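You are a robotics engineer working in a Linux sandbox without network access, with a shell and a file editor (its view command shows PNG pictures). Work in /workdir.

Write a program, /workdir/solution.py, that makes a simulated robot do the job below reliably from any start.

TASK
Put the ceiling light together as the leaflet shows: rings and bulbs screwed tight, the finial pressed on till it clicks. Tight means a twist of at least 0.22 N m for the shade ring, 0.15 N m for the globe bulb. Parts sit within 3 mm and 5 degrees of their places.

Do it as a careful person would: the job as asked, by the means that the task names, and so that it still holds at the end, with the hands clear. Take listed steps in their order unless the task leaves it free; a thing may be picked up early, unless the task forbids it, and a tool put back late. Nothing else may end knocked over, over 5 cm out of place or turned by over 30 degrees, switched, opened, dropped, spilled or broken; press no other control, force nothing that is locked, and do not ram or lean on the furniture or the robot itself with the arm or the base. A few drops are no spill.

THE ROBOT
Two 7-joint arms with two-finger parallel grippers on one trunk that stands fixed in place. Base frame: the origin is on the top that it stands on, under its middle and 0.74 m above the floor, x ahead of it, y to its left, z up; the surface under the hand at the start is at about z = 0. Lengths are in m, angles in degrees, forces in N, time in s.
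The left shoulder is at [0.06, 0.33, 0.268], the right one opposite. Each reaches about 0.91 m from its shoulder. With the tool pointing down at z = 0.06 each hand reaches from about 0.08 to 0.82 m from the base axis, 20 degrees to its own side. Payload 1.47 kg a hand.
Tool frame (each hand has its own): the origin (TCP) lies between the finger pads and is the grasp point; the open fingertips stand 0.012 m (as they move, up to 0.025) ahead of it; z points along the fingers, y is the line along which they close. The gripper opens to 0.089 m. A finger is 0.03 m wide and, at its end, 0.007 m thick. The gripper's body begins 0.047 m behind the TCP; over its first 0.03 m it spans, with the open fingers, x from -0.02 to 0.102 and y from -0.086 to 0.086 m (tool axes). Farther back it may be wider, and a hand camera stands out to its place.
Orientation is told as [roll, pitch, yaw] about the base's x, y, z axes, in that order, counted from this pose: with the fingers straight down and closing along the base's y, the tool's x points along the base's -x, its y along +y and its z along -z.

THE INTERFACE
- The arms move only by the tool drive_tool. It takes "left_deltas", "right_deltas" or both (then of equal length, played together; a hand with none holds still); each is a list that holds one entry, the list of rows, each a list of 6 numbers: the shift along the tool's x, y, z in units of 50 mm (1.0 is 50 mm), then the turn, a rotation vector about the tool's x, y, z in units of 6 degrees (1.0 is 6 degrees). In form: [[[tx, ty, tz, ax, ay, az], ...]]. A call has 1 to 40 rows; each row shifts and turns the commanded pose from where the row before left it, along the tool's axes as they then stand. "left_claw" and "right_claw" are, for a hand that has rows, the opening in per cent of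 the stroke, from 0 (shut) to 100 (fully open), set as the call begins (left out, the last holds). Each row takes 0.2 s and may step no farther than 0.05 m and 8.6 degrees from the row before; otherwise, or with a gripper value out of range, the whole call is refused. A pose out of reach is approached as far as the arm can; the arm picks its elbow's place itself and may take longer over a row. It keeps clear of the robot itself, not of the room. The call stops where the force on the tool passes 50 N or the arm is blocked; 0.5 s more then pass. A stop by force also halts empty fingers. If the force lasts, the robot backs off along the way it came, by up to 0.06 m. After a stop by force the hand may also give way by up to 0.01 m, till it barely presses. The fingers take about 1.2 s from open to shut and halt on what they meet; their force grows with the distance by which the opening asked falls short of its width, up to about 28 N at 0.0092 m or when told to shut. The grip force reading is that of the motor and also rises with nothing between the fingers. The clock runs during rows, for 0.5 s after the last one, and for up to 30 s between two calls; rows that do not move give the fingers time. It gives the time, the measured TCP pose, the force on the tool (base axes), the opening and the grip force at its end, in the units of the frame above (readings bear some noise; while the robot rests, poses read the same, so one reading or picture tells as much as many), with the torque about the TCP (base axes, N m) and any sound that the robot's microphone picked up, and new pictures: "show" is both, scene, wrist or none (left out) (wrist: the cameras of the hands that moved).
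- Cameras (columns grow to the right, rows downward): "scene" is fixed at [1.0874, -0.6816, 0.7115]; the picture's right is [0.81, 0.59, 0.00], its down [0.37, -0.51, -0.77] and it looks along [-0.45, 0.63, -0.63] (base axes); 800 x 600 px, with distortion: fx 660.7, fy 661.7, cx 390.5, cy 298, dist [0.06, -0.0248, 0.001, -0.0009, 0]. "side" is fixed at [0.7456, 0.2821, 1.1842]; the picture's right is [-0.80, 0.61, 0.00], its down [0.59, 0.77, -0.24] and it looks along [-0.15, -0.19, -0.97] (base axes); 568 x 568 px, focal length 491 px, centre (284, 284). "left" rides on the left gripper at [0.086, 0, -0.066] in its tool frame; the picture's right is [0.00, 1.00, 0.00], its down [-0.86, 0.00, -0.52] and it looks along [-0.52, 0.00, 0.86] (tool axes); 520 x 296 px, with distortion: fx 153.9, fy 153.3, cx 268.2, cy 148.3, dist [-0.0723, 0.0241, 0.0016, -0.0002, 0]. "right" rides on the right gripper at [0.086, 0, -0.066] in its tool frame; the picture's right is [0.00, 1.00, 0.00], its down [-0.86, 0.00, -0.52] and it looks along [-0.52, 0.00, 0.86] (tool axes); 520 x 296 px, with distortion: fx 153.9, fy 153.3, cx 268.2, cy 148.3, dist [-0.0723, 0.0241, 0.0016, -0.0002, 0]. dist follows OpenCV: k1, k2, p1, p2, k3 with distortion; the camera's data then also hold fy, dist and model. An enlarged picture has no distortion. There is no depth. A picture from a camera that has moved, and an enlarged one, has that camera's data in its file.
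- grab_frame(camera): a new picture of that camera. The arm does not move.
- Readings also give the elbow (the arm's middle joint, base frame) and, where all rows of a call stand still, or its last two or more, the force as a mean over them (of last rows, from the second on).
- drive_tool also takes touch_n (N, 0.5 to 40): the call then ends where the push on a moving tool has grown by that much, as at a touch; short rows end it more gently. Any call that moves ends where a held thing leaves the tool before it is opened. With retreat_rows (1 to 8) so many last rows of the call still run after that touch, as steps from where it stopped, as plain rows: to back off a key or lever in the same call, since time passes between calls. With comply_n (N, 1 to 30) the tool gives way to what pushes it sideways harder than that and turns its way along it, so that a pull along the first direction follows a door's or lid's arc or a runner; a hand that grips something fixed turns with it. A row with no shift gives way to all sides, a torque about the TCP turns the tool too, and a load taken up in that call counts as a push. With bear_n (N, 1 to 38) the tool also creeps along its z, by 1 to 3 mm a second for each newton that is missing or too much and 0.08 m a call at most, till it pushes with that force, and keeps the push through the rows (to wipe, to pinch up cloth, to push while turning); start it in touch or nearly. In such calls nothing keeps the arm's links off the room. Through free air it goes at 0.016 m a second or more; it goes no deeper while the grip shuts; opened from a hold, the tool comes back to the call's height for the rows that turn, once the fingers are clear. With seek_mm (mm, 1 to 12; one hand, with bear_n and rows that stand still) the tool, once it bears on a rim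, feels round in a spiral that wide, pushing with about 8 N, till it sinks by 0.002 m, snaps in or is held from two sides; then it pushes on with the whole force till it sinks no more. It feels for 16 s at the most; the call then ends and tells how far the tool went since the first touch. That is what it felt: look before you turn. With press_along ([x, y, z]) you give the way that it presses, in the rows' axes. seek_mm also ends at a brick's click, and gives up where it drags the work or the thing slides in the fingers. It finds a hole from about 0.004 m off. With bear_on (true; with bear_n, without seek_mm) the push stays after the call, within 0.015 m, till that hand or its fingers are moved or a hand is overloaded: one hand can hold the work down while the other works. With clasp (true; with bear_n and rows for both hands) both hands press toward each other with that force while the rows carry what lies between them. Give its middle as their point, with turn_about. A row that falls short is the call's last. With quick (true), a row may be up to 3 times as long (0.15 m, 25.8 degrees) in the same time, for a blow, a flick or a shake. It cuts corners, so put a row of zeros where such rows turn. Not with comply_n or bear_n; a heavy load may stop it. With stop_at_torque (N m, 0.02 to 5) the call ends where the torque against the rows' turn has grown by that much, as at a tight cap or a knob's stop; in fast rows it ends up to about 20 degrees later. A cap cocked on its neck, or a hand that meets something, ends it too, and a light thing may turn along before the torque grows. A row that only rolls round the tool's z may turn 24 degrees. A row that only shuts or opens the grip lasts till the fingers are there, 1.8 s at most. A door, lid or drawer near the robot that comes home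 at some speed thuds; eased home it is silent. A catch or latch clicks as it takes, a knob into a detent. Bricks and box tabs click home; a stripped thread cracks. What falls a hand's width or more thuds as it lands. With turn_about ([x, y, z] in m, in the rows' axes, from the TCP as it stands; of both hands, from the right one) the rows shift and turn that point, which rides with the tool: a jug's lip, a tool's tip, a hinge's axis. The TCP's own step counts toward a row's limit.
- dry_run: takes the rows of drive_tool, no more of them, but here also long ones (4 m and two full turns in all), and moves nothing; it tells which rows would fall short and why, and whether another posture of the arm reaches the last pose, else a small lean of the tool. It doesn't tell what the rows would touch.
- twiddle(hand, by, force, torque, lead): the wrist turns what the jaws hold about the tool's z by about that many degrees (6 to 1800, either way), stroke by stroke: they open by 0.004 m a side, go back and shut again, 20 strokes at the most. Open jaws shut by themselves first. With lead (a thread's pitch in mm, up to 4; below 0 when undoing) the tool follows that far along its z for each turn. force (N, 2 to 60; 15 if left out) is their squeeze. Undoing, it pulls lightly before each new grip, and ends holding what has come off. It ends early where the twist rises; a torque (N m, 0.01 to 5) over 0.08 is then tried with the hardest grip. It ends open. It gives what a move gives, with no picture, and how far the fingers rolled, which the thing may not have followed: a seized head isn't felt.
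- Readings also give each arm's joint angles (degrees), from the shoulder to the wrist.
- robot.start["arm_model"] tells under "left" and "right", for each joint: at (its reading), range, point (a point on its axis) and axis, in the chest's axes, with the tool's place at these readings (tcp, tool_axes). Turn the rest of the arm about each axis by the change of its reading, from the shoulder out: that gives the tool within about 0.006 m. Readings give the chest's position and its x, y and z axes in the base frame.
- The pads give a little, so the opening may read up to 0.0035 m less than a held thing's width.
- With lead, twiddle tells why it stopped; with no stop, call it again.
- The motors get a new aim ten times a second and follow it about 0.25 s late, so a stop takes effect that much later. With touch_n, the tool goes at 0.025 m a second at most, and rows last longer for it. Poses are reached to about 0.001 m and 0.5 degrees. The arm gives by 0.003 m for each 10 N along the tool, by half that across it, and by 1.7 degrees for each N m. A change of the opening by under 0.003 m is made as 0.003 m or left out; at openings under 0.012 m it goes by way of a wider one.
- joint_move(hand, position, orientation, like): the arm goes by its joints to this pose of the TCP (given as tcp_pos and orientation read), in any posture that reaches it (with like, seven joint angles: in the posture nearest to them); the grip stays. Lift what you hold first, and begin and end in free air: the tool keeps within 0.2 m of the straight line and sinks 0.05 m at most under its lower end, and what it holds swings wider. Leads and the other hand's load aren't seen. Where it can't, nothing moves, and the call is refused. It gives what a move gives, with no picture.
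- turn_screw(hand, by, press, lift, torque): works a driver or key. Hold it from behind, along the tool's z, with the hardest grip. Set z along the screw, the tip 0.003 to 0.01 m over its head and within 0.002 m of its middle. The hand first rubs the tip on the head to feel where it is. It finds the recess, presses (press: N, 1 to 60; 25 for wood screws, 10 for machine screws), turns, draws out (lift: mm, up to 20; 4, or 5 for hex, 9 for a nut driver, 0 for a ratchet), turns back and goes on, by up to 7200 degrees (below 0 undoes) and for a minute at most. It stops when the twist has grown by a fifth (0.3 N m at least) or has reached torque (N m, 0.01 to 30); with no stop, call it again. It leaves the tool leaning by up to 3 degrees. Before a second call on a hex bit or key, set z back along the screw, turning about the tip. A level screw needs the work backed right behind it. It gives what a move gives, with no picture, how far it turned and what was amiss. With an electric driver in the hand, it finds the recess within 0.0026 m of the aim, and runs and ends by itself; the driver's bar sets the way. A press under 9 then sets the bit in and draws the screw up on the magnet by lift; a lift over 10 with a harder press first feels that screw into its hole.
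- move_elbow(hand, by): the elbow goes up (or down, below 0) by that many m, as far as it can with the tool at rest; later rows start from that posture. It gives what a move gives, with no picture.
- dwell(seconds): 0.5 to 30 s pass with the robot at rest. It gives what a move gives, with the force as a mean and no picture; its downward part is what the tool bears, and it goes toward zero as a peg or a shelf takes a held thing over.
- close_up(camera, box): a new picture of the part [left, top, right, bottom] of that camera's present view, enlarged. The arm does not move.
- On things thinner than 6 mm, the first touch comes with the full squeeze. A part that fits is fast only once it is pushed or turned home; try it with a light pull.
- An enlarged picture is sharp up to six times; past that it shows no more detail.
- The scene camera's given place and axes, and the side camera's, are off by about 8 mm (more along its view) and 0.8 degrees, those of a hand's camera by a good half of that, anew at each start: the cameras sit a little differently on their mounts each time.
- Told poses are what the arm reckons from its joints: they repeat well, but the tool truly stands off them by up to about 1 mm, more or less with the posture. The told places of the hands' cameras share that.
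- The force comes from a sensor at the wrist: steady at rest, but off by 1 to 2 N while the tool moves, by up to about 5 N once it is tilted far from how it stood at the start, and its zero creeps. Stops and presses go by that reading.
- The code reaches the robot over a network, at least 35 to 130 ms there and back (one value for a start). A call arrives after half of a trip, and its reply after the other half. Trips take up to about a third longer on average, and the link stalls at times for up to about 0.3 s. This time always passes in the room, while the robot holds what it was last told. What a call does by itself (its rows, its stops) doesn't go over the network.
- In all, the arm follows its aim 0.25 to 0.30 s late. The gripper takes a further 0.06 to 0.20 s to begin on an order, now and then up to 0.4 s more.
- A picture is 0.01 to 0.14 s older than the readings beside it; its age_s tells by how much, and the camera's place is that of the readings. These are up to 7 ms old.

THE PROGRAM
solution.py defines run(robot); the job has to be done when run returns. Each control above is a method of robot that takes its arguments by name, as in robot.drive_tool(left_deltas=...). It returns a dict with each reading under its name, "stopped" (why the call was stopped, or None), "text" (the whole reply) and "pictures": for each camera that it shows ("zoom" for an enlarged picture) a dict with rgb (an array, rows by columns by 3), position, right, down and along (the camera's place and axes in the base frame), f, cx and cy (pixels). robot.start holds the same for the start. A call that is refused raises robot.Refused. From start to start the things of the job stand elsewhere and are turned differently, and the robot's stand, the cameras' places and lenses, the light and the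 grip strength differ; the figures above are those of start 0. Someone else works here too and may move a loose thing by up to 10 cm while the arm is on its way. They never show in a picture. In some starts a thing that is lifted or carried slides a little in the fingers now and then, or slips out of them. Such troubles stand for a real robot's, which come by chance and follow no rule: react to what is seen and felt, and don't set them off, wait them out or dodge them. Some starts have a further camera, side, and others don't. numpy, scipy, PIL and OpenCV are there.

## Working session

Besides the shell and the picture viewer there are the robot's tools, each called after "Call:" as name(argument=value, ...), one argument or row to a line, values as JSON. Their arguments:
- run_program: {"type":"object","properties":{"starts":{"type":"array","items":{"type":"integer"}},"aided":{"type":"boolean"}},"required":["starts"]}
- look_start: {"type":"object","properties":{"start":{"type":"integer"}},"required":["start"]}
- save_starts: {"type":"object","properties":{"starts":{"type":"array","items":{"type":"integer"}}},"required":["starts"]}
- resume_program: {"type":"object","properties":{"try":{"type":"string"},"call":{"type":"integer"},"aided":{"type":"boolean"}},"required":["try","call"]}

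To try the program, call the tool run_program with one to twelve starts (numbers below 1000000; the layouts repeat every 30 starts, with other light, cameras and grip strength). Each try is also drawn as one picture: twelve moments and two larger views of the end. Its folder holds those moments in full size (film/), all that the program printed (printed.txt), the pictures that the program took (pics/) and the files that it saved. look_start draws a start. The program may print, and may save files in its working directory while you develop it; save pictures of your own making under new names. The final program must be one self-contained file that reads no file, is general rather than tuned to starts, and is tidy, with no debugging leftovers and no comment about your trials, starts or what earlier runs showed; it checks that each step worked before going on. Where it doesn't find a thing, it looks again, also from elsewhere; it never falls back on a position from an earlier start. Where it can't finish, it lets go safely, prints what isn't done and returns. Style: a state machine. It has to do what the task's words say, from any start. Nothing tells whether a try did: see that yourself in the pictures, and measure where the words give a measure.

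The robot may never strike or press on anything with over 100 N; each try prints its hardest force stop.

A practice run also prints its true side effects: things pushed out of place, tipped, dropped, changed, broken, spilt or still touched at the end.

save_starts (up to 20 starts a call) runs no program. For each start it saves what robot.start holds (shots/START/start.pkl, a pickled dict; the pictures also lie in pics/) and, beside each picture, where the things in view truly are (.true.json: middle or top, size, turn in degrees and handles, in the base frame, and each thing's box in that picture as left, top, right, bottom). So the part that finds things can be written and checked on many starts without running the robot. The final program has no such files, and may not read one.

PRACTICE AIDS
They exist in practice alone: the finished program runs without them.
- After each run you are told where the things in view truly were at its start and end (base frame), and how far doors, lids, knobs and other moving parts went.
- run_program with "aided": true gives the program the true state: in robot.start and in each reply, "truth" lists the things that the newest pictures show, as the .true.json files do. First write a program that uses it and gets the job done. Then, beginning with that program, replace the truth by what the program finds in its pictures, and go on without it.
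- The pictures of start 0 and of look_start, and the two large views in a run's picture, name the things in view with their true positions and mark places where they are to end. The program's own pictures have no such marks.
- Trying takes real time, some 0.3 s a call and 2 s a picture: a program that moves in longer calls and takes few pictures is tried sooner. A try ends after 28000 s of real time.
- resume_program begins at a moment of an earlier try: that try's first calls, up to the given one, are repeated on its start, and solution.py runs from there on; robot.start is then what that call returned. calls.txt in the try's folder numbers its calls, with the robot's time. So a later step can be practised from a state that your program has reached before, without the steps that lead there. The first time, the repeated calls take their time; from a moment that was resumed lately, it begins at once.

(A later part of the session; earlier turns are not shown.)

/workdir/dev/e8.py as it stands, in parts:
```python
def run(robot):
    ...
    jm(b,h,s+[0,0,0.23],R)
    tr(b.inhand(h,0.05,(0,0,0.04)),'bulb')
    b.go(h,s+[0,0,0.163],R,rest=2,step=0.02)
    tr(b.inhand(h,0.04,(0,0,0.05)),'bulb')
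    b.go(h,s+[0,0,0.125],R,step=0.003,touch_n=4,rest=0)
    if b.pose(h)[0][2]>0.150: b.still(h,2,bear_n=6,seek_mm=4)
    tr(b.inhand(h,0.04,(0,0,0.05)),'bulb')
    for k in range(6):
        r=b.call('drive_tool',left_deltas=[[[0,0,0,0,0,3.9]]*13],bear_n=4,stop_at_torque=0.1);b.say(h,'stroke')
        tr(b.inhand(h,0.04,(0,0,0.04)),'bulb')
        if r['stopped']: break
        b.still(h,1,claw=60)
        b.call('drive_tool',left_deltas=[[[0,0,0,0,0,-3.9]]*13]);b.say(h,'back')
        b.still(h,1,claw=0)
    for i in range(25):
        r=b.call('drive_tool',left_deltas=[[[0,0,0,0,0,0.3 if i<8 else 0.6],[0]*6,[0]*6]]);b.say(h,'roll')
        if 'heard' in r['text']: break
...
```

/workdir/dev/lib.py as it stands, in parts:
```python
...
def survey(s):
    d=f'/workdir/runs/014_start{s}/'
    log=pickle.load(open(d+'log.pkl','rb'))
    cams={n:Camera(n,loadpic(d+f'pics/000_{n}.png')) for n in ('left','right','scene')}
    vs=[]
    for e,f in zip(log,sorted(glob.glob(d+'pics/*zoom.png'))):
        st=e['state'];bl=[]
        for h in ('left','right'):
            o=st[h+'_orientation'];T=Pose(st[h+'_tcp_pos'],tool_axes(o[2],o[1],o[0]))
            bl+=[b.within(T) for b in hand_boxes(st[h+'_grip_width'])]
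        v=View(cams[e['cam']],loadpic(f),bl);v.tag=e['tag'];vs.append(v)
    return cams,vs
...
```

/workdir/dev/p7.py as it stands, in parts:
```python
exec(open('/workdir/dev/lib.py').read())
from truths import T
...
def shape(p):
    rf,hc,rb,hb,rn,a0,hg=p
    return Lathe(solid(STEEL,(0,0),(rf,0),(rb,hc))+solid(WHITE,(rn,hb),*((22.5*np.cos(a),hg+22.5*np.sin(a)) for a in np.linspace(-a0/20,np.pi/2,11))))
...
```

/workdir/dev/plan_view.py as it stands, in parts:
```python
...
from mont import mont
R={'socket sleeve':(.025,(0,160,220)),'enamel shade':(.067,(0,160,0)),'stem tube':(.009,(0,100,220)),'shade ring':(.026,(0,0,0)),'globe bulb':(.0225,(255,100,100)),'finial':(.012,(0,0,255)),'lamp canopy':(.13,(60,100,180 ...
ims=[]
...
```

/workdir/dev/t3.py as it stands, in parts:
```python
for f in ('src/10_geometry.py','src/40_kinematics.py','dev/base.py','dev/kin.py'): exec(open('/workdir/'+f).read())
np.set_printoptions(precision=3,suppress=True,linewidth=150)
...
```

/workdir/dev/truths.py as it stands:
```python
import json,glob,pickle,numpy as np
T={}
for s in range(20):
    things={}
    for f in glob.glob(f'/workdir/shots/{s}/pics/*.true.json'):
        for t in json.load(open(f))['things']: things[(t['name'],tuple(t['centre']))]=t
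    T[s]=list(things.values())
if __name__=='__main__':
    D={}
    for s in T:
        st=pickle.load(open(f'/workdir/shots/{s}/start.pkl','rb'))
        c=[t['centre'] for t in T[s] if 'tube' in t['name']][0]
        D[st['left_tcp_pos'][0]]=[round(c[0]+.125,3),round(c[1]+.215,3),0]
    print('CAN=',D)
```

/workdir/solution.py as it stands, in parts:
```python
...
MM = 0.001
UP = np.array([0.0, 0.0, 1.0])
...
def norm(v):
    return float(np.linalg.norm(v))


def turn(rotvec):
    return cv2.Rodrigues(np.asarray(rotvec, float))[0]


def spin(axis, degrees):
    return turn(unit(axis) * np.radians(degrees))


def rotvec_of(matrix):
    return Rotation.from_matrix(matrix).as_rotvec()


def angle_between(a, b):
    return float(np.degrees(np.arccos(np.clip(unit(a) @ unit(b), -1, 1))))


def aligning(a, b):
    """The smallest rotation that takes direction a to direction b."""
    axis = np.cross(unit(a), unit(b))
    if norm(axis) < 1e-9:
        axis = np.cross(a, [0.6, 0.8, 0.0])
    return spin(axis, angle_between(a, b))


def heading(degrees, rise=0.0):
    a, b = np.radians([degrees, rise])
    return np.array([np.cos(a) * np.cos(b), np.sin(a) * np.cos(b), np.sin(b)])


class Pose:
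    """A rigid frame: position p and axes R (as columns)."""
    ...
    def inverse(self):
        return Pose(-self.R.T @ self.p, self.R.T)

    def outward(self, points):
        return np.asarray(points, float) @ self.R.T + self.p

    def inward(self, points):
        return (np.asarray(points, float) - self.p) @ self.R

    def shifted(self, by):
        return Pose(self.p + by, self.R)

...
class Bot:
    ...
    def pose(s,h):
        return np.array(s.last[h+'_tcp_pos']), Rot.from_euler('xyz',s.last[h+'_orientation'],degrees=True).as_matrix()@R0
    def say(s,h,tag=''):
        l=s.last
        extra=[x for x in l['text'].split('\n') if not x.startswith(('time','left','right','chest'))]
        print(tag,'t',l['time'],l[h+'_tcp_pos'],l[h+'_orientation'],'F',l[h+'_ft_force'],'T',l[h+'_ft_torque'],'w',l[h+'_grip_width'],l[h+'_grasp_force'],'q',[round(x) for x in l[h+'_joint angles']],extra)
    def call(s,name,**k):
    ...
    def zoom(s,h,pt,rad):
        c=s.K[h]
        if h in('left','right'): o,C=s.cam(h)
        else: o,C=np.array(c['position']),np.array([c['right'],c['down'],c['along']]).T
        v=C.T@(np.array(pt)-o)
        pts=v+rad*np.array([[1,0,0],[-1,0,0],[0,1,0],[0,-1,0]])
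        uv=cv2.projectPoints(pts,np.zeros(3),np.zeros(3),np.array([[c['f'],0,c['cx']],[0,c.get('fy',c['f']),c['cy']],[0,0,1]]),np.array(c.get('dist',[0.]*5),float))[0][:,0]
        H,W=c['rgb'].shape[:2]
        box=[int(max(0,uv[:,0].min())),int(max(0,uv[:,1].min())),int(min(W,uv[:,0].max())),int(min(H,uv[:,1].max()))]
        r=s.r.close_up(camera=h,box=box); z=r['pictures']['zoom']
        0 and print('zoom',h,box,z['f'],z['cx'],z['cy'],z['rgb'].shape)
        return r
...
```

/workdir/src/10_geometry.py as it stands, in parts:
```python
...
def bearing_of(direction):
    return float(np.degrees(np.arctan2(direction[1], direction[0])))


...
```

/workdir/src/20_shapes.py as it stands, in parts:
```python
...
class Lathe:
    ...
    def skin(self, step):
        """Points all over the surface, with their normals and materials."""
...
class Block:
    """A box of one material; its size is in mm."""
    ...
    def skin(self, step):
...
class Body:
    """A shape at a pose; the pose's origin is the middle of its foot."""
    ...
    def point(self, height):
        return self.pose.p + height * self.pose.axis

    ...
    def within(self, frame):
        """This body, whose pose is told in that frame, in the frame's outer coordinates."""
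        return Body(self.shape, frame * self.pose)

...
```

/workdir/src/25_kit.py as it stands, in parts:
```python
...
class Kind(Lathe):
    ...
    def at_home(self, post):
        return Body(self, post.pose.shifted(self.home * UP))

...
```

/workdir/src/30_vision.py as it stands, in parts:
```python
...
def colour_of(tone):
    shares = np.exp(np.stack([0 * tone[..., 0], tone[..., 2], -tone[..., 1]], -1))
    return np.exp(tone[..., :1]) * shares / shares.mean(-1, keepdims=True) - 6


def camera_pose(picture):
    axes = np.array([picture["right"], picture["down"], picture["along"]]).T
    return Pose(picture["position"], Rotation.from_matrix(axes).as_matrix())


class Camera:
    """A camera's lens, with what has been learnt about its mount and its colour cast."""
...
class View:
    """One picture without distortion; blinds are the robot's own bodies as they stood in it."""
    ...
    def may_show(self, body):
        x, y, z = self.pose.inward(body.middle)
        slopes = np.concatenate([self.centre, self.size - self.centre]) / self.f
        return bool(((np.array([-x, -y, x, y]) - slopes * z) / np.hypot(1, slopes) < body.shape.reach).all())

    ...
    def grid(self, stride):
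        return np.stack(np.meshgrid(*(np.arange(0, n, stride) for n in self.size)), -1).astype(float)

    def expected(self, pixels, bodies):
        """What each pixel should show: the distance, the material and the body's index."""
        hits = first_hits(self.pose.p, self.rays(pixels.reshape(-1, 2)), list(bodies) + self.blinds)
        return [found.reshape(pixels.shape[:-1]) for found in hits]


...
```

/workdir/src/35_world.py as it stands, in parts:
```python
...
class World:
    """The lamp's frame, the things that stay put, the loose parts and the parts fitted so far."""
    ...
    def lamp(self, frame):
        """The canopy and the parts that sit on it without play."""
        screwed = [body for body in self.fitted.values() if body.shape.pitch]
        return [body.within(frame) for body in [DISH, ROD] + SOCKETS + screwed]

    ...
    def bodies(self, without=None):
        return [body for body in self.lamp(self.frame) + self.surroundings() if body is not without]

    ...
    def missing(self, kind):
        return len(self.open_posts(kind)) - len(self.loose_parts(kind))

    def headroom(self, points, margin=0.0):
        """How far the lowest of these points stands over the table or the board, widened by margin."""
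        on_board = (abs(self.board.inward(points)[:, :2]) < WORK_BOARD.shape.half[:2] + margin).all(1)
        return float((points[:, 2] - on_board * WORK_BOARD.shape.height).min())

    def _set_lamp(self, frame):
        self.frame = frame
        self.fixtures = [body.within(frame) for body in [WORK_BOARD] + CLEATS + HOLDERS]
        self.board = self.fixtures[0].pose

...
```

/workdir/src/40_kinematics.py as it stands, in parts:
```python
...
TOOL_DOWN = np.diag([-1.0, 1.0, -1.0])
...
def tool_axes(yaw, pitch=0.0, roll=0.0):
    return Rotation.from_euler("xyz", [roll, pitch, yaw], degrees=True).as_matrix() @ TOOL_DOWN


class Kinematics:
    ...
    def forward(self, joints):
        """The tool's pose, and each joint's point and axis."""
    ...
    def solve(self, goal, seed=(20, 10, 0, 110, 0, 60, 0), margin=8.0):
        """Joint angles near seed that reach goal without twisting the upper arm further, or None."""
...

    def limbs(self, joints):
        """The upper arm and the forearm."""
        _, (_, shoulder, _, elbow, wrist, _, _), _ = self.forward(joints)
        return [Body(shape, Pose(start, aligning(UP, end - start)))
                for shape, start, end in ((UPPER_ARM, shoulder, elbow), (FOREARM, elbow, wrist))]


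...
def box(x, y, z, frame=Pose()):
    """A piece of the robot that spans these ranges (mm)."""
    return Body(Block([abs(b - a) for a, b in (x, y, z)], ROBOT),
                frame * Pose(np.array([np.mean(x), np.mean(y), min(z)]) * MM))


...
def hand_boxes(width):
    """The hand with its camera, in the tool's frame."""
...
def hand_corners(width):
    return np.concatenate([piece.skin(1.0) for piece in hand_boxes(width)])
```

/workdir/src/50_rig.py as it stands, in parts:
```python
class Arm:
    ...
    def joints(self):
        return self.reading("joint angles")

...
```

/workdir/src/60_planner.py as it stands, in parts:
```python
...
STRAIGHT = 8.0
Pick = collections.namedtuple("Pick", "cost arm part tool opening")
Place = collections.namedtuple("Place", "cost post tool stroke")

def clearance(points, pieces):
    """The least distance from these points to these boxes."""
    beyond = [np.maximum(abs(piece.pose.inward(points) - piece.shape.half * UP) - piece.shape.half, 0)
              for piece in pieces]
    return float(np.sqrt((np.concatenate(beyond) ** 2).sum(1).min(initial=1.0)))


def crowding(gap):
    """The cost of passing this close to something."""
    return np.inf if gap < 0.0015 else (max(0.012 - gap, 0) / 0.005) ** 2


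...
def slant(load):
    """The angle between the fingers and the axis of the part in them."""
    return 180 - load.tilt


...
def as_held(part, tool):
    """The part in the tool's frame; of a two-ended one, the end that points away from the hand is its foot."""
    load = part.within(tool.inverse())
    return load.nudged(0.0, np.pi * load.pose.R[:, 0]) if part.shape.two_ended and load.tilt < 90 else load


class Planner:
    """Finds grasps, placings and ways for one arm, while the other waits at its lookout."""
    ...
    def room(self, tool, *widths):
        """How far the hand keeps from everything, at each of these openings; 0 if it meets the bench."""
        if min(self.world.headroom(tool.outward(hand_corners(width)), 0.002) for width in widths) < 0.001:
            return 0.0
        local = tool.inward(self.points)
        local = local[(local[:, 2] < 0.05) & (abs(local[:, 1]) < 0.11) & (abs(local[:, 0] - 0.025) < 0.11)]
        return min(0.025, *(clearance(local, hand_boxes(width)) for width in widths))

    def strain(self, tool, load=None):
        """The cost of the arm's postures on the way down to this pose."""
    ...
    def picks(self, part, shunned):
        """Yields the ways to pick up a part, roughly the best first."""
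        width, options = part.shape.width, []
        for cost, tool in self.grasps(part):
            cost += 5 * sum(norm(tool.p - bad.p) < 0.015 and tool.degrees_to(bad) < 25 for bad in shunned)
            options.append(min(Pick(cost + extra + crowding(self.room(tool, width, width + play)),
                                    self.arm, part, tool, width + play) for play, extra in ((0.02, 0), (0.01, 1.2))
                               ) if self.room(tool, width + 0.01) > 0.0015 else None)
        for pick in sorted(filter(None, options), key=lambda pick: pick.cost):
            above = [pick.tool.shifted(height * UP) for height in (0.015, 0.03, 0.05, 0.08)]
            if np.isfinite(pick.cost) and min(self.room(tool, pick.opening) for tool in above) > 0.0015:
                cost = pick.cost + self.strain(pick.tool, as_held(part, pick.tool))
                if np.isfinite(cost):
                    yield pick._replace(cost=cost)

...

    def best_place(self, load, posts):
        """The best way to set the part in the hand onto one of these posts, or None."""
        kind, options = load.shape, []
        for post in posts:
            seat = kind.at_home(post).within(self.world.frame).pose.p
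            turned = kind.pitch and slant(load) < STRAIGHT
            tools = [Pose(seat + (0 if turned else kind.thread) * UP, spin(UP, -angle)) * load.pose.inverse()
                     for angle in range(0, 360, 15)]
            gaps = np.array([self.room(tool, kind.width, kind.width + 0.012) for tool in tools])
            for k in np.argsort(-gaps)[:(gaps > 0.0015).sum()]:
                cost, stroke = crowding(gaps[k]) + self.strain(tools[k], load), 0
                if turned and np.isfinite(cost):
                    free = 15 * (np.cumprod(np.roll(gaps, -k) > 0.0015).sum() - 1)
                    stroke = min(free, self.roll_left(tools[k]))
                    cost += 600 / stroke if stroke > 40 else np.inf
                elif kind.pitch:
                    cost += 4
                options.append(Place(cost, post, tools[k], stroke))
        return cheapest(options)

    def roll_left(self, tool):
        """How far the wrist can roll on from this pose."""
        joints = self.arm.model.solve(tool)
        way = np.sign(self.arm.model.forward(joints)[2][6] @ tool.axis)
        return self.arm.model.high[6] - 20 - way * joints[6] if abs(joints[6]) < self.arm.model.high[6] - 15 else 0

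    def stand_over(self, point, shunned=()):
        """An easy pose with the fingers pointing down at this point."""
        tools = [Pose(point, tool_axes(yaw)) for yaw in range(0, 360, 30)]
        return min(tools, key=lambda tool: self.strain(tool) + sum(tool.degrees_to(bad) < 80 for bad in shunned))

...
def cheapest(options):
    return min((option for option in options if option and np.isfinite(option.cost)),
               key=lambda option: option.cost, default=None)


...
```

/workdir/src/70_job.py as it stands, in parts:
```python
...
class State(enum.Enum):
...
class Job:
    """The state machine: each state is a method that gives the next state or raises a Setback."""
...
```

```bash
    RECOVER = "recover"
    FINISH = "finish"
    DONE = "done"


class Job:
    """The state machine: each state is a method that gives the next state or raises a Setback."""

    def __init__(self, robot):
        self.rig, self.world = Rig(robot), World()
        self.arm = self.rig.arms[0]
        self.surveyed = False
        self.kind = self.pick = self.place = None
        self.load = None
        self.fastened = False
        self.setbacks, self.shunned = [], []

    def run(self):
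        state = State.SURVEY
        while state is not State.DONE:
            try:
                state = getattr(self, state.value)()
            except (Setback, self.rig.robot.Refused) as trouble:
                self.setbacks.append(f"{state.value}: {trouble}")
                state = State.RECOVER if len(self.setbacks) < SETBACKS_ALLOWED else State.FINISH

    # -------- moves and looks that the states share

    def rise(self):
        goal = aloft(self.arm.aim, self.load)
        if goal.p[2] > self.arm.aim.p[2] + 0.003:
            stopped = self.arm.follow([(self.arm.aim.toward(goal, 0.25), 0.01), (goal, 0.03)], rest=1)
            if stopped:
                raise Setback(stopped)

    def travel(self, goal):
        if norm(self.arm.pose.p - goal.p) < 0.003 and self.arm.pose.degrees_to(goal) < 2:
            return
        joints = self.arm.model.solve(goal)
        if joints is None:
            raise Setback("a pose is out of reach")
        self.rise()
        for via in Planner(self.world, self.arm).route(self.arm.joints, joints, self.load):
            self.arm.fly(self.arm.model.forward(via)[0], via)
        self.arm.fly(goal, joints)

    def use(self, arm):
        """Work with this arm from now on, with the other one out of the way."""
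        if arm is not self.arm:
            self.travel(self.arm.lookout)
            self.arm = arm

    def look_from(self, pose):
        self.travel(pose)
        self.arm.hold(opening=FULL_OPENING)
        return self.rig.look_down(self.arm)

    def tour(self, stands, further=0):
        poses = [Pose(self.world.frame.at_height(0).p + [x, y * self.arm.sign, z],
                      tool_axes((yaw + further) * self.arm.sign)) for x, y, z, yaw in stands]
        return [self.look_from(pose) for pose in poses if self.arm.model.solve(pose) is not None]

    def look_over_bench(self):
        return [self.rig.look_at(self.world.frame.p + [-0.02, y, 0], 0.21) for y in (0, -0.37, 0.37)]

    def look_at_lamp(self, part):
        """Views of a part at the lamp, all made to agree with the hand's camera about the lamp's place."""
        middle = self.world.frame.p + 0.05 * UP
        views = [self.rig.look_at(part.middle, part.shape.reach + 0.015, self.arm),
                 self.rig.look_at(middle, 0.14), self.rig.look_at(middle, 0.14, self.arm)]
        if self.world.register(views, [part]) < 0.4:
            raise Setback("the lamp doesn't show where it stood")
        return views[:2]

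    def measure_load(self, views=None):
        """Measure how the part sits in the fingers."""
        if not self.arm.holds(self.kind):
            raise Setback(f"the {self.kind.name} is not in the fingers")
        part = self.load.within(self.arm.pose)
        views = views or [self.rig.look_at(part.middle, self.kind.reach + 0.015, self.arm)]
        views[0].slack = 1e-5
        part, fit = max((refine(part, views, self.world.bodies(), reaches, shift=0.003, swing=0.1)
                         for reaches in ((3, 2, 1, 0.7), (12, 8, 5, 3, 2, 1, 0.7))), key=lambda found: found[1].support)
        if fit.support < 0.3:
            raise Setback(f"the {self.kind.name} doesn't show in the fingers")
        self.load = part.within(self.arm.pose.inverse())

    @property
    def post(self):
        return self.place.post.within(self.world.frame)

    @property
    def height(self):
        """The height of the held part's foot over its post's foot."""
        return self.load.within(self.arm.pose).pose.p[2] - self.post.pose.p[2]

    def over_post(self, height):
        """The tool's pose that holds the part upright on its post's axis, with its foot at this height."""
        axes = aligning(self.arm.aim.R @ self.load.pose.axis, UP) @ self.arm.aim.R
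        return Pose(self.post.point(height) - axes @ self.load.pose.p, axes)

    def downward(self):
        return (self.arm.aim.R.T @ -UP).tolist()

    def plan_place(self, posts):
        self.place = Planner(self.world, self.arm).best_place(self.load, posts)
        if not self.place:
            raise Setback(f"there is no room to fit the {self.kind.name} as it is held")

    def let_go(self):
        self.load = None
        self.arm.hold(opening=self.arm.width + 0.012)
        self.rise()

    def put_back(self):
        """Set the held part down where it was taken, or leave it on its post if it is on one."""
        if not self.world.post_under(self.load.within(self.arm.pose)):
            self.travel(aloft(self.pick.tool, self.load))
            self.arm.follow([(self.pick.tool, 0.005)], touch_n=4)
        self.let_go()

    # -------- the states

    def survey(self):
        """Find the lamp, calibrate the cameras on it, and find the leaflet and the parts."""
        further, views, near = -20 * len(self.setbacks), [], []
        for self.arm in self.rig.arms:
            views.append(self.look_from(self.arm.lookout.shifted([0, -0.02 * self.arm.sign * len(self.setbacks), 0])))
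        overview = self.rig.overview()
        inward = [self.rig.look_at([*SHARED_AREA.mean(0), 0], 0.25, arm) for arm in self.rig.arms]
        if not self.world.spot_lamp([overview] + inward):
            raise Setback("the canopy doesn't show")
        bench = self.look_over_bench()
        for arm in self.rig.arms:
            self.use(arm)
            near += self.tour(LAMP_STANDS, further)
            views += self.tour(SIDE_STANDS)
        if not self.world.calibrate(near + bench[:1]):
            raise Setback("the canopy can't be measured")
        self.world.find_leaflet([overview] + inward + near)
        for kind in EASIEST_FIRST:
            self.world.discover(kind, views + near + bench)
        self.surveyed = True
        return State.SEARCH if any(map(self.world.missing, LEAFLET_ORDER)) else State.CHOOSE

    def search(self):
        """Look for the missing parts from other places."""
        for arm in sorted(self.rig.arms, key=lambda arm: arm is not self.arm):
            if any(map(self.world.missing, LEAFLET_ORDER)):
                self.use(arm)
                views = self.tour(SEARCH_STANDS[::-1], 25 * (len(self.setbacks) % 4)) + [self.look_from(arm.lookout)]
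                views += self.look_over_bench()
                for kind in EASIEST_FIRST:
                    self.world.discover(kind, views)
        if self.kind and not self.world.loose_parts(self.kind):
            raise Setback(f"no {self.kind.name} is to be seen")
        return State.CHOOSE

    def choose(self):
        """Choose the next part in the leaflet's order, the hand and the grasp."""
        self.kind = next(filter(self.world.open_posts, LEAFLET_ORDER), None)
        if not self.kind:
            return State.FINISH
        parts = self.world.loose_parts(self.kind)
        if not parts:
            return State.SEARCH
        parts = [part for part in parts if self.world.headroom(part.skin(0.005)) > 0.012] or parts
        for ignored in ([], self.world.loose):
            self.pick = cheapest(Planner(self.world, arm, ignored + [part]).best_pick(part, self.shunned)
                                 for part in parts for arm in self.rig.arms
                                 if arm.sign * (part.middle - self.world.frame.p)[1] > -0.16)
            if self.pick:
                return State.APPROACH
        raise Setback(f"no {self.kind.name} lies so that it can be taken")

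    def approach(self):
        """Bring the hand just over the part, and see on the way whether the part is still there."""
        self.use(self.pick.arm)
        self.travel(aloft(self.pick.tool))
        self.arm.hold(opening=self.pick.opening)
        part = self.pick.part
        around = [self.rig.look_at(part.middle, 0.15, arm) for arm in (self.arm, None)]
        self.world.review([other for other in self.world.loose
                           if other is not part and norm(other.middle - part.middle) < 0.15], around)
        self.aim_at_part(around[1:])
        tips = self.pick.tool.outward(hand_corners(self.pick.opening))[:, 2].min()
        self.arm.move(self.pick.tool.shifted((self.pick.part.skin(0.005)[:, 2].max() + 0.02 - tips) * UP))
        self.aim_at_part([self.rig.look_at(part.middle, 0.1)])
        return State.GRASP

    def aim_at_part(self, further_views):
        """Measure the chosen part closely and adapt the grasp to it."""
        before = self.pick.part
        close = self.rig.look_at(before.middle, self.kind.reach + 0.02, self.arm)
        close.slack = 1e-5
        part = self.world.follow(before, [close] + further_views)
        if part and norm(part.middle - before.middle) < 0.008:
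            planner = Planner(self.world, self.arm, [part])
            tool = min((tool for _, tool in planner.grasps(part)), key=self.pick.tool.degrees_to, default=None)
            if tool and tool.degrees_to(self.pick.tool) < 12:
                self.pick = self.pick._replace(part=part, tool=tool)
                return
        raise Setback(f"the {self.kind.name} doesn't lie as it did")

    def grasp(self):
        """Go down around the part, shut the fingers and lift it."""
        part, tool = self.pick.part, self.pick.tool
        self.shunned.append(tool)
        self.arm.follow([(tool.at_height(self.arm.aim.p[2]), 0.004), (tool, 0.004)], touch_n=4)
        if self.arm.pose.p[2] > tool.p[2] + 0.003:
            raise Setback("the fingers met something on their way down")
        self.arm.hold(opening=0)
        self.world.loose.remove(part)
        if not self.arm.holds(self.kind):
            self.arm.hold(opening=self.pick.opening)
            raise Setback(f"the fingers didn't close on the {self.kind.name}")
        self.load, self.fastened = as_held(part, self.arm.pose), False
        post = self.world.post_under(part)
        if post and self.kind.pitch:
            self.place = Place(0, post, tool, 0)
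            self.measure_load(self.look_at_lamp(part))
            self.arm.follow([(self.over_post(self.height), 0.002)])
            return State.SCREW
        self.rise()
        return State.CARRY

    def carry(self):
        """Bring the part over its post and line it up by what the cameras show of both."""
        self.rise()
        self.measure_load()
        self.plan_place(self.world.open_posts(self.kind))
        self.travel(aloft(self.place.tool, self.load))
        mouth = self.post.shape.height
        self.arm.move(self.over_post(mouth + 0.02))
        self.measure_load(self.look_at_lamp(self.load.within(self.arm.pose)))
        self.arm.move(self.over_post(mouth + 0.005), step=0.006)
        return State.INSERT

    def insert(self):
        """Lower the part onto its post, feeling for the way in if it catches."""
        self.rig.sounds.clear()
        mouth, rest = self.post.shape.height, self.kind.home + self.kind.thread
        for feel in (4, 6, None):
            stages = [(mouth - 0.005, 0.002), (rest + 0.004, 0.005), (rest - 0.003, 0.0015)]
            self.arm.follow([(self.arm.aim.shifted((height - self.height) * UP), step)
                             for height, step in stages if height < self.height] or [(self.arm.aim, 1)], touch_n=4)
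            if feel and self.height > rest + 0.003:
                self.arm.hold(2, bear_n=7, seek_mm=feel, press_along=self.downward())
            if not self.arm.holds(self.kind):
                raise Setback(f"the {self.kind.name} left the fingers")
            if self.height < rest + 0.003:
                return State.SCREW if self.place.stroke else State.RELEASE
        raise Setback(f"the {self.kind.name} doesn't go onto its post")

    def screw(self):
        """Turn the part stroke by stroke till it resists, then tighten it to its twist."""
        arm, kind, height = self.arm, self.kind, self.height
        about = Pose(self.load.point(kind.waist), aligning(UP, -self.load.pose.axis))
        planner = Planner(self.world, arm)
        to_turn = 360 * (kind.thread / kind.pitch + 2)
        while to_turn > 0:
            stroke, before, slack_twist = planner.free_roll(kind, 1), arm.pose.p[2], arm.reading("ft_torque")[2]
            if stroke and arm.twist(stroke, about, step=16, bear_n=4, stop_at_torque=0.4 * kind.twist + 0.01):
                self.fastened = self.tighten(about, slack_twist)
            if self.fastened:
                break
            height, to_turn = max(height + arm.pose.p[2] - before, kind.home), to_turn - max(stroke, 60)
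            arm.hold(opening=kind.width + 0.01)
            arm.move(Pose(self.post.point(height + kind.waist + TOP_GRIP), aligning(arm.aim.axis, -UP) @ arm.aim.R))
            arm.twist(-planner.free_roll(kind, -1))
            arm.hold(opening=0)
            about = Pose()
            if not arm.holds(kind):
                raise Setback(f"the fingers lost the {kind.name}")
        return State.RELEASE

    def tighten(self, about, slack_twist):
        """Turn on in small steps till the wrist feels the twist that the part needs."""
        twist, step = 0.0, 2.0
        for _ in range(16):
            self.arm.twist(step, about, rest=2)
            twist = self.arm.reading("ft_torque")[2] - slack_twist
            if twist >= self.kind.twist:
                return True
        return False

    def release(self):
        self.let_go()
        if self.kind is FINIAL:
            self.fastened = self.rig.heard("snap", "click")
        return State.CHECK

    def press(self):
        """Press the finial home with the shut fingertips."""
        tip = self.kind.home + self.kind.height + finger_reach(0)
        self.travel(Planner(self.world, self.arm).stand_over(self.post.point(tip + 0.03)))
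        self.look_at_lamp(self.kind.at_home(self.post))
        self.arm.hold(opening=0)
        self.arm.move(Pose(self.post.point(tip + 0.014), self.arm.aim.R))
        self.arm.follow([(self.arm.aim.shifted(-0.018 * UP), 0.002)], touch_n=4)
        for force in (16, 28, 38):
            if not self.rig.heard("snap", "click"):
                self.arm.hold(8, bear_n=force)
        self.fastened = self.rig.heard("snap", "click")
        self.rise()
        self.arm.hold(opening=FULL_OPENING)
        return State.CHECK

    def check(self):
        """See whether the part sits in its place."""
        home = self.kind.at_home(self.post)
        guess = home if self.fastened else home.within(Pose(self.kind.thread * UP))
        for last in (False, True):
            views = self.look_at_lamp(guess)
            home = self.kind.at_home(self.post)
            part, fit = refine(guess, views, self.world.bodies(), shift=0.003, swing=0.1)
            in_place = fit.support > 0.3 and norm(part.middle - home.middle) < 0.003 and part.tilt < 5
            if in_place and (self.fastened or not (self.kind.pitch or self.kind is FINIAL)):
                self.world.fitted[self.kind, self.place.post] = self.kind.at_home(self.place.post)
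                self.setbacks, self.shunned = [], []
                return State.CHOOSE
            if last or fit.support > 0.5 and not self.fastened and self.world.post_under(part):
                break
            self.travel(Planner(self.world, self.arm).stand_over(self.post.point(0.19), [self.arm.pose]))
        self.setbacks.append(f"check: the {self.kind.name} isn't home yet")
        if len(self.setbacks) >= SETBACKS_ALLOWED:
            return State.FINISH
        if self.kind is FINIAL and self.world.post_under(part):
            return State.PRESS
        if fit.support > 0.3:
            self.world.loose.append(part)
        return State.CHOOSE

    def recover(self):
        """After a setback, try again with the part in the hand, or free the hand and see how things lie."""
        self.rig.call("dwell", seconds=1.5)
        self.arm.aim = self.arm.pose
        if not self.surveyed:
            return State.SURVEY
        if self.load and self.arm.width > 0.0015:
            on_post = self.world.post_under(self.load.within(self.arm.pose))
            if len(self.setbacks) % 3 and self.arm.holds(self.kind) and not on_post:
                return State.CARRY
            self.put_back()
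        self.load = None
        self.rise()
        if self.kind and self.world.missing(self.kind):
            self.arm.move(self.arm.aim.shifted(0.04 * UP), opening=FULL_OPENING)
            below = self.arm.pose.at_height(0.02).p
            self.world.discover(self.kind, [self.rig.look_at(below, 0.2, arm) for arm in (self.arm, None)])
        return State.CHOOSE

    def finish(self):
        """Let go of anything held, take the hands away and tell how the job stands."""
        for step in (lambda: self.load and self.put_back(), lambda: self.travel(self.arm.lookout)):
            try:
                step()
            except (Setback, self.rig.robot.Refused) as trouble:
                self.setbacks.append(f"finish: {trouble}")
        left = [f"{len(self.world.open_posts(kind))} x {kind.name}" for kind in LEAFLET_ORDER
                if self.world.open_posts(kind)]
        print(f"Not fitted: {', '.join(left)}. Last trouble: {self.setbacks[-1]}" if left else "The light is put together.")
        return State.DONE


def run(robot):
    Job(robot).run()
EOF
```

```text
(no output)
```

```bash
cd /workdir && python3 - <<'EOF'
s=open('src/60_planner.py').read()
a=s.index('    def best_place(');b=s.index('    def stand_over(')
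s=s[:a]+'''    def best_place(self, load, posts):
        """The best way to set the part in the hand onto one of these posts, or None."""
        kind, model, options = load.shape, self.arm.model, []
        for post, angle in itertools.product(posts, range(0, 360, 15)):
            foot = post.within(self.world.frame).point(kind.home + kind.thread)
            tool = Pose(foot, spin(UP, angle)) * load.pose.inverse()
            cost = crowding(self.room(tool, kind.width, kind.width + 0.012))
            if np.isfinite(cost):
                cost += self.strain(tool, load)
            if np.isfinite(cost) and kind.pitch:
                cost += 600 / (model.roll_left(model.solve(tool)) + 10) if slant(load) < STRAIGHT else 6
            options.append(Place(cost, post, tool))
        return cheapest(options)

'''+s[b:]
s=s.replace('"cost post tool stroke"','"cost post tool"')
a=s.index('            options.append(min(Pick(');b=s.index('            above = ')
s=s[:a]+'''            for play, extra in ((0.01, 1.2), (0.02, 0)):
                price = cost + extra + crowding(self.room(tool, width, width + play))
                if not np.isfinite(price):
                    break
                options.append(Pick(price, self.arm, part, tool, width + play))
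        for pick in sorted(options, key=lambda pick: pick.cost):
'''+s[b:]
s=s.replace("if np.isfinite(pick.cost) and min(self.room","if min(self.room")
open('src/60_planner.py','w').write(s)
s=open('src/40_kinematics.py').read()
s=s.replace('''    def limbs(self''','''    def roll_left(self, joints, way=1):
        """How many degrees the wrist can still roll about the fingers: forward, or back with way -1."""
        return max(self.high[6] - 14 - way * np.sign(self.axes[6] @ self.tool.axis) * joints[6], 0.0)

    def limbs(self''')
open('src/40_kinematics.py','w').write(s)
s=open('src/70_job.py').read()
s=s.replace("Place(0, post, tool, 0)","Place(0, post, tool)").replace("State.SCREW if self.place.stroke else","State.SCREW if self.kind.pitch and slant(self.load) < STRAIGHT else")
s=s.replace("        planner = Planner(self.world, arm)\n        to_turn","        to_turn").replace("planner.free_roll(kind, 1)","arm.model.roll_left(arm.joints)").replace("planner.free_roll(kind, -1)","arm.model.roll_left(arm.joints, -1)")
open('src/70_job.py','w').write(s)
EOF
cat > dev/trace.py <<'EOF'


# ---- development trace (not part of the final program)
import pickle, time, sys, traceback
np.set_printoptions(precision=1, suppress=True, linewidth=250)
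class Recorder:
    def __init__(s, robot):
        s._r, s.start, s.Refused, s.log, s.truth, s.t = robot, robot.start, robot.Refused, [], [], 0
        s.log.append(('start', {}, s._slim(robot.start)))
    def _slim(s, r):
        return {k: ({c: {**{a: b for a, b in p.items() if a != 'rgb'}} for c, p in v.items()} if k == 'pictures' else v) for k, v in r.items()}
    def __getattr__(s, name):
        def call(**k):
            try: r = getattr(s._r, name)(**k)
            except s.Refused as e:
                s.log.append((name, k, str(e))); print('   REFUSED', name, e); raise
            s.log.append((name, k, s._slim(r))); s.t = r.get('time', s.t)
            if r.get('truth'): s.truth = (s.truth + [r['truth']])[-3:]
            extra = [x[:110] for x in r['text'].split('\n') if x.startswith(('stopped', 'heard', 'the '))]
            if extra and name != 'close_up':
                h = k.get('hand') or ('left' if 'left_deltas' in k else 'right')
                print(f"     #{len(s.log)-1}", {a: b for a, b in k.items() if a in ('touch_n', 'bear_n', 'seek_mm')}, 'z', r[h+'_tcp_pos'][2], 'F', r[h+'_ft_force'], 'Tz', r[h+'_ft_torque'][2], 'w', r[h+'_grip_width'], extra)
            return r
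        return call
    def err(s, body, name=None):
        ts = [t for tr in s.truth[::-1] for t in tr if t['name'] == (name or body.shape.name)]
        if not ts: return f'at {body.middle*1000} tilt {body.tilt:.1f}'
        t = min(ts, key=lambda t: norm(body.middle - t['centre']))
        return f"at {body.middle*1000} err {(body.middle - t['centre'])*1000} tilt {body.tilt:.1f}/{t['tilt']}"
def traced(robot):
    global refine
    rec = Recorder(robot); last = {}
    def wrap(cls, name, before=None, after=None):
        f = getattr(cls, name); f = getattr(f, 'raw', f)
        def g(self, *a, **k):
            if before: before(self, *a)
            try: r = f(self, *a, **k)
            except Setback as e:
                if before: print('   SETBACK', name, e)
                raise
            if after: after(self, r, *a)
            return r
        g.raw = f; setattr(cls, name, g)
    raw = getattr(refine, 'raw', refine)
    def refine(*a, **k):
        last['fit'] = raw(*a, **k); return last['fit']
    refine.raw = raw
    def att(tool): return f"lean {angle_between(tool.axis,-UP):.0f}>{bearing_of(tool.axis):.0f} yaw {bearing_of(-tool.R[:,0]):.0f}"
    notes = dict(
        survey=lambda j, r: print('   lamp', j.world.frame.p*1000, 'leaflet', len(j.world.leaflet), 'missing', [j.world.missing(k) for k in LEAFLET_ORDER], [(c.mount_error.p*1000, np.degrees(rotvec_of(c.mount_error.R))) for c in j.rig.cameras.values()]),
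        choose=lambda j, r: r is State.APPROACH and print('== PICK', j.kind.name, j.pick.arm.side, j.pick.part.middle*1000, f'tilt {j.pick.part.tilt:.0f} cost {j.pick.cost:.1f}', att(j.pick.tool), f'open {j.pick.opening:.3f}'),
        insert=lambda j, r: print(f'   inserted {(j.height - j.kind.home - j.kind.thread)*1000:.1f}', att(j.arm.pose), 'post', j.place.post.pose.p[:2]*1000),
        check=lambda j, r: print('   checked', rec.err(last['fit'][0]), 'off', (last['fit'][0].middle - j.kind.at_home(j.post).middle)*1000, f"sup {last['fit'][1].support:.2f} fastened {j.fastened} fitted {len(j.world.fitted)}"))
    for st in State:
        if st is not State.DONE:
            wrap(Job, st.value, lambda j, n=st.value: print(f' [{rec.t:.0f}s #{len(rec.log)}] {n}'), notes.get(st.value))
    wrap(Job, 'measure_load', None, lambda j, r, *a: print('   load', j.load.point(j.kind.waist)*1000, f'slant {slant(j.load):.1f} w {j.arm.width}', rec.err(j.load.within(j.arm.pose)), f"sup {last['fit'][1].support:.2f}"))
    wrap(Job, 'tighten', None, lambda j, r, *a: print('   tighten', r, [e[2][j.arm.side+'_ft_torque'][2] for e in list(itertools.takewhile(lambda e: not e[2]['stopped'], rec.log[::-1]))[::-1]], 'z', j.arm.pose.p[2]))
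    wrap(World, 'follow', None, lambda w, r, *a: print('   follow', r and rec.err(r), f"sup {last['fit'][1].support:.2f}"))
    wrap(World, 'register', None, lambda w, r, *a: print(f'   register {r:.2f} yaw {bearing_of(w.frame.R[:,0]):.1f}', rec.err(Body(Block((1, 1, 112), 0), w.frame), 'lamp canopy')))
    wrap(World, '_admit', None, lambda w, r, b: b in w.loose and print('   found', b.shape.name, rec.err(b), f"sup {last['fit'][1].support:.2f}"))
    return rec
def run(robot):
    rec = traced(robot)
    try: Job(rec).run()
    except Exception: traceback.print_exc(file=sys.stdout)
    pickle.dump(rec.log, open('log.pkl', 'wb'))
    print('cpu', time.process_time(), 'sim', rec.t)
    print(' ' * 3000)
EOF
cat > dev/fake.py <<'EOF'
exec(open('/workdir/dev/lib.py').read())
exec(compile(open('/workdir/dev/trace.py').read(),'/workdir/dev/trace.py','exec'))
from truths import T
K={k.name:k for k in LEAFLET_ORDER}
def layout(s,seed=0):
    rng=np.random.default_rng(seed*100+s);w=World()
    c=np.array([t['centre'] for t in T[s] if 'tube' in t['name']][0])+[.125,.215,0];c[2]=.012
    w._set_lamp(Pose(c))
    t=([t for t in T[s] if 'leaf' in t['name']] or [dict(centre=[.2,0],yaw=90)])[0]
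    w.leaflet=[LEAFLET.within(Pose([*t['centre'][:2],0],spin(UP,t['yaw']-90))*Pose([.092,0,0]))]
    from scipy.spatial import cKDTree
    for t in sorted(T[s],key=lambda t:t.get('tilt',0)):
        if t['name'] in K:
            k=K[t['name']];best=None
            tree=cKDTree(np.concatenate([b.skin(.005) for b in w.bodies() if b.shape is not WORK_BOARD.shape])) if t['tilt'] else None
            for a in rng.permutation(np.arange(0,360,7)):
                R=aligning(UP,heading(a,90-t['tilt']));b=Body(k,Pose(np.array(t['centre'])-R[:,2]*k.height/2,R))
                if not t['tilt']: best=(0,b);break
                bad=max(abs(w.headroom(b.skin(.003)))-.001,0)+.01*(tree.query(b.skin(.004))[0]<.003).sum()
                if best is None or bad<best[0]: best=(bad,b)
            b=best[1];w.loose.append(b.within(Pose(-np.clip(w.headroom(b.skin(.003)),-.001,.001)*UP)))
    return w
class Fake:
    class Refused(Exception): pass
    def __init__(s,n,seed=0):
        s.start=pickle.load(open(f'/workdir/shots/{n}/start.pkl','rb'));s.w=layout(n,seed);s.t=0;s.H={}
        rng=np.random.default_rng(n);s.errs={c:Pose(rng.normal(0,.002,3),turn(rng.normal(0,.005,3))) for c in ('left','right','scene')}
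        for a in Rig(s).arms: s.H[a.side]=type('H',(),dict(T=a.pose,q=a.joints,w=.0888,m=a.model,mount=a.camera_mount,held=None,tz=0,part=None))()
        s.over={};s.snapped=False
    def reply(s,stopped=None,extra=''):
        r=dict(stopped=stopped,time=s.t,text=(f'stopped: {stopped}\n' if stopped else '')+extra,pictures={})
        for n,h in s.H.items():
            r.update({n+'_tcp_pos':list(np.round(h.T.p,4)),n+'_orientation':list(np.round(Rotation.from_matrix(h.T.R@TOOL_DOWN).as_euler('xyz',degrees=True),1)),n+'_ft_force':[0,0,0],n+'_ft_torque':[0,0,round(h.tz,2)],n+'_grip_width':round(h.w,4),n+'_joint angles':list(h.q)})
        return r
    def parts(s): return s.w.loose+[h.held.within(h.T) for h in s.H.values() if h.held]
    def bump(s,h,what):
        P=np.concatenate([b.skin(.005) for b in s.w.bodies() if b.shape is not WORK_BOARD.shape and norm(b.middle-h.T.p)<b.shape.reach+.2] +[np.zeros((0,3))])
        L=h.T.inward(P);c=clearance(L[L[:,2]<.03],hand_boxes(round(h.w,4)))
        if c<.0003 or s.w.headroom(h.T.outward(hand_corners(round(h.w,4))))<0: print('   !!BUMP',what,h.T.p*1000)
    def dwell(s,seconds): s.t+=seconds;return s.reply()
    def joint_move(s,hand,position,orientation,like):
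        h=s.H[hand];q0=h.q;zs=[]
        for q in np.linspace(q0,like,8): h.T=h.m.forward(q)[0];s.bump(h,'fly');zs.append(h.T.p[2])
        assert min(zs)>min(zs[0],zs[-1])-.05
        s.t+=1+abs(q0-like).max()/50;h.q=np.array(like);h.T=Pose(position,tool_axes(*orientation[::-1]));return s.reply()
    def seat(s,b):
        for p in b.shape.posts:
            x,y,z=(s.w.frame*p.pose).inward(b.pose.p)
            if np.hypot(x,y)<.02: return p,np.hypot(x,y),z
        return None,0,0
    def drive_tool(s,touch_n=None,bear_n=None,seek_mm=None,press_along=None,stop_at_torque=None,turn_about=(0,0,0),**k):
        n='left' if 'left_deltas' in k else 'right';h=s.H[n];rows=np.array(k[n+'_deltas'][0]);json.dumps(k);assert 1<=len(rows)<=40
        if n+'_claw' in k:
            w=k[n+'_claw']/100*.089;s.t+=1
            if h.held and w>h.w:
                b=h.held.within(h.T);p,d,z=s.seat(b)
                if p and z<p.shape.height: b=Body(b.shape,Pose((s.w.frame*p.pose).outward([0,0,min(z,b.shape.home+b.shape.thread)])))
                s.w.loose.append(b);h.held=None;h.tz=0
            if not h.held:
                h.w,w0=w,h.w
                for b in s.w.loose:
                    L=h.T.inward(b.skin(.002));L=L[(abs(L[:,0])<.015)&(abs(L[:,1])<w0/2)&(abs(L[:,2])<.023)]
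                    if w==0 and len(L) and L[:,2].min()<.021:
                        s.w.loose.remove(b);h.held=as_held(b,h.T);h.w=b.shape.width
                        if not s.seat(b)[0]: h.held=h.held.within(Pose([0,-(L[:,1].max()+L[:,1].min())/2,0]))
                        break
        A=Pose(turn_about);stopped=None
        for i,row in enumerate(rows):
            assert norm(row[:3])<=1.0001 and norm(row[3:])*6<=(24 if not row[:5].any() else 8.6),row
            T1=h.T*A*Pose(row[:3]*.05,turn(np.radians(row[3:]*6)))*A.inverse();s.t+=.2
            if h.held:
                b=h.held.within(T1);p,d,z=s.seat(b);kd=b.shape
                if p:
                    key=(kd,p);o=s.over.setdefault(key,-kd.thread/max(kd.pitch,1e-9)*360)
                    if kd.pitch and z<kd.home+kd.thread+.002 and row[5]>0:
                        s.over[key]=o=o+row[5]*6
                        if stop_at_torque and o>4: s.over[key]=o=4;stopped='torque'
                        h.tz=max(o,0)*.03
                    low=p.shape.height if d>.002 and z>p.shape.height-.006 else kd.home+max(-o,0)/360*kd.pitch
                    if seek_mm and d<seek_mm*MM+.001:
                        T1=T1.shifted(np.append(((s.w.frame*p.pose).p-b.pose.p)[:2],0));low=kd.home+kd.thread;stopped='sank'
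                    if z<low-1e-4 or bear_n:
                        T1=T1.shifted((low-z)*UP)
                        if not bear_n and (touch_n or z<low-.003): stopped='touch' if touch_n else 'FORCE 50'
            h.T=T1;q=h.m.solve(T1,h.q,0)
            if q is None or abs(q-h.q).max()>40: print('   !!NO IK',h.q,q);stopped='blocked'
            else: h.q=q
            if i%3==0 or i==len(rows)-1: s.bump(h,'drive')
            if stopped: break
        s.t+=.6
        return s.reply(stopped,'heard: snap' if bear_n and bear_n>20 and not h.held else '')
    def close_up(s,camera,box):
        p0=s.start['pictures'][camera];Hh,W=p0['rgb'].shape[:2];json.dumps(box)
        assert 0<=box[0]<box[2]<=W and 0<=box[1]<box[3]<=Hh,box
        told=camera_pose(p0) if camera=='scene' else s.H[camera].T*s.H[camera].mount
        k=min(W/(box[2]-box[0]),Hh/(box[3]-box[1]))*.95
        pic=dict(position=told.p,right=told.R[:,0],down=told.R[:,1],along=told.R[:,2],f=p0['f']*k,cx=W/2+k*(p0['cx']-(box[0]+box[2])/2),cy=Hh/2+k*(p0['cy']-(box[1]+box[3])/2),rgb=p0['rgb'])
        cam=Camera(camera,p0);cam.mount_error=s.errs[camera]
        v=View(cam,pic,[b for h in s.H.values() for b in [x.within(h.T) for x in hand_boxes(round(h.w,4))]+h.m.limbs(h.q)])
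        st=2 if camera=='scene' else 1
        B=[b for b in s.w.lamp(s.w.frame)+s.w.fixtures+s.w.leaflet+s.parts() if v.may_show(b)]
        m=np.concatenate([v.expected(g+(st-1)/2,B)[1] for g in np.array_split(v.grid(st),12)])
        pic['rgb']=np.clip(cv2.GaussianBlur(cv2.resize(colour_of(TONES)[m].astype(np.float32),(W,Hh)),(0,0),.8),0,255).astype(np.uint8)
        return dict(text='',stopped=None,pictures=dict(zoom=pic),truth=[dict(name=b.shape.name,centre=b.middle,tilt=round(b.tilt)) for b in s.parts()]+[dict(name='lamp canopy',centre=s.w.frame.p+.056*UP,tilt=0)])
if __name__=='__main__':
    rec=traced(Fake(int(sys.argv[1])));Job(rec).run();print('cpu',time.process_time(),'pictures',sum(e[0]=='close_up' for e in rec.log))
EOF
cat > dev/build.sh <<'EOF'
cd /workdir; cat src/*.py > solution.py; [ "$1" = final ] || cat dev/trace.py $1 >> solution.py; python3 -m py_compile solution.py; wc -l solution.py
EOF
export OMP_NUM_THREADS=1; timeout 560 python3 -u dev/fake.py 0 > tmp/f0.txt 2>&1; head -70 tmp/f0.txt | cut -c1-200; tail -8 tmp/f0.txt | cut -c1-200
```

```text
 [0s #1] survey
   found enamel shade at [ 670.6 -353.5   27.2] err [0.6 0.5 0.1] tilt 0.1/0 sup 0.82
   found enamel shade at [ 412.3 -362.1   27.2] err [ 0.3 -0.1  0.1] tilt 0.2/0 sup 0.77
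   found enamel shade at [435.4 457.7  27.2] err [-0.6 -0.3  0. ] tilt 0.1/0 sup 0.88
   found globe bulb at [431.  210.2  32.3] err [ 0.  -0.8  1.1] tilt 77.7/78 sup 0.95
   found globe bulb at [497.9 267.7  31.3] err [-0.1 -0.3  0. ] tilt 78.2/78 sup 0.92
   found globe bulb at [565.  235.1  50.1] err [-0.   0.1  0.1] tilt 0.7/0 sup 0.23
   found socket sleeve at [ 677.4 -223.4   29. ] err [0.4 0.6 0. ] tilt 0.1/0 sup 0.72
   found socket sleeve at [ 579.4 -154.7   29.1] err [0.4 0.3 0.1] tilt 0.2/0 sup 0.67
   found socket sleeve at [ 498.4 -207.9   29.2] err [0.4 0.1 0.2] tilt 0.7/0 sup 0.50
   found shade ring at [679.7 325.6  20.1] err [-0.3  0.6  0.1] tilt 0.3/0 sup 0.98
   found shade ring at [568.7 421.1  20.1] err [-0.3  0.1  0.1] tilt 0.3/0 sup 0.98
   found shade ring at [573.9 323.1  20.1] err [-0.1  0.1  0.1] tilt 0.2/0 sup 0.96
   found stem tube at [ 425.5 -185.2   53. ] err [ 0.5 -0.2  0. ] tilt 0.0/0 sup 0.46
   found finial at [669.6 461.5  23.3] err [-0.4  0.5 -0. ] tilt 93.2/93 sup 0.86
   lamp [550.  30.  12.] leaflet 1 missing [0, 0, 0, 0, 0, 0] [(array([ 0.1, -0.1,  1.2]), array([ 0. , -0.1, -0.1])), (array([ 2. ,  1.8, -1.4]), array([-0.3, -0.1, -0.1])), (array([-1.7, -0.3, -2.3]
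 [46s #32] choose
== PICK socket sleeve right [ 579.4 -154.7   29.1] tilt 0 cost 2.0 lean 0>0 yaw -105 open 0.069
 [46s #32] approach
   follow at [ 578.9 -154.7   29. ] err [-0.1  0.3  0. ] tilt 0.1/0 sup 0.96
   follow at [ 578.8 -154.7   29. ] err [-0.2  0.3  0. ] tilt 0.1/0 sup 0.96
 [51s #40] grasp
 [58s #43] carry
   load [-0.1 -0.3 12.2] slant 0.1 w 0.049 at [ 578.5 -154.8  186.8] err [-0.2  0.2 -0.1] tilt 0.1/0 sup 0.92
   register 0.99 yaw 0.2 at [549.5  30.   67.8] err [-0.5 -0.  -0.2] tilt 0.0/0
   load [-0.2 -0.3 12.2] slant 0.0 w 0.049 at [597.3 -51.3 129. ] err [-0.3  0.1 -0.2] tilt 0.1/0 sup 0.95
 [62s #50] insert
     #50 {'touch_n': 4} z 0.066 F [0, 0, 0] Tz 0 w 0.049 ['stopped: touch']
   inserted -0.1 lean 0>0 yaw -90 post [ 47.  -81.4]
 [67s #51] release
 [71s #53] check
   register 0.99 yaw 0.2 at [549.5  30.   67.8] err [-0.5 -0.  -0.2] tilt 0.0/0
   checked at [596.8 -51.3  48.8] err [-0.2  0.1 -0.2] tilt 0.0/0 off [ 0.  0. -0.] sup 0.95 fastened False fitted 1
 [71s #56] choose
== PICK socket sleeve right [ 677.4 -223.4   29. ] tilt 0 cost 2.7 lean 0>0 yaw -105 open 0.069
 [71s #56] approach
   follow at [ 676.9 -223.7   29. ] err [-0.1  0.3  0. ] tilt 0.1/0 sup 0.96
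   follow at [ 676.8 -223.7   29. ] err [-0.2  0.3  0. ] tilt 0.1/0 sup 0.96
 [76s #64] grasp
 [83s #67] carry
   load [-0.1 -0.3 12.2] slant 0.1 w 0.049 at [ 676.5 -223.8  186.8] err [-0.3  0.2 -0.1] tilt 0.1/0 sup 0.92
   register 0.99 yaw 0.2 at [549.8  30.4  67.9] err [-0.2  0.4 -0.1] tilt 0.0/0
   load [-0.  -0.3 12.1] slant 0.0 w 0.049 at [455.5  29.8 128.9] err [-0.3  0.1 -0.1] tilt 0.1/0 sup 0.96
 [87s #74] insert
     #74 {'touch_n': 4} z 0.066 F [0, 0, 0] Tz 0 w 0.049 ['stopped: touch']
   inserted -0.1 lean 0>0 yaw -90 post [-94.   0.]
 [91s #75] release
 [96s #77] check
   register 0.99 yaw 0.2 at [549.8  30.4  67.9] err [-0.2  0.4 -0.1] tilt 0.0/0
   checked at [455.8  30.2  49. ] err [-0.2  0.2 -0. ] tilt 0.1/0 off [-0.   0.   0.1] sup 0.95 fastened False fitted 2
 [96s #80] choose
   SETBACK choose no socket sleeve lies so that it can be taken
 [96s #80] recover
 [97s #81] choose
   SETBACK choose no socket sleeve lies so that it can be taken
 [97s #81] recover
 [99s #82] choose
   SETBACK choose no socket sleeve lies so that it can be taken
 [99s #82] recover
 [100s #83] choose
   SETBACK choose no socket sleeve lies so that it can be taken
 [100s #83] recover
 [102s #84] choose
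   SETBACK choose no socket sleeve lies so that it can be taken
 [102s #84] recover
 [103s #85] choose
   SETBACK choose no socket sleeve lies so that it can be taken
 [103s #85] recover
 [105s #86] choose
   SETBACK choose no socket sleeve lies so that it can be taken
 [108s #88] choose
   SETBACK choose no socket sleeve lies so that it can be taken
 [108s #88] recover
 [109s #89] choose
   SETBACK choose no socket sleeve lies so that it can be taken
 [109s #89] finish
Not fitted: 1 x socket sleeve, 1 x stem tube, 1 x finial, 3 x enamel shade, 3 x shade ring, 3 x globe bulb. Last trouble: choose: no socket sleeve lies so that it can be taken
cpu 33.989359991 pictures 38
```

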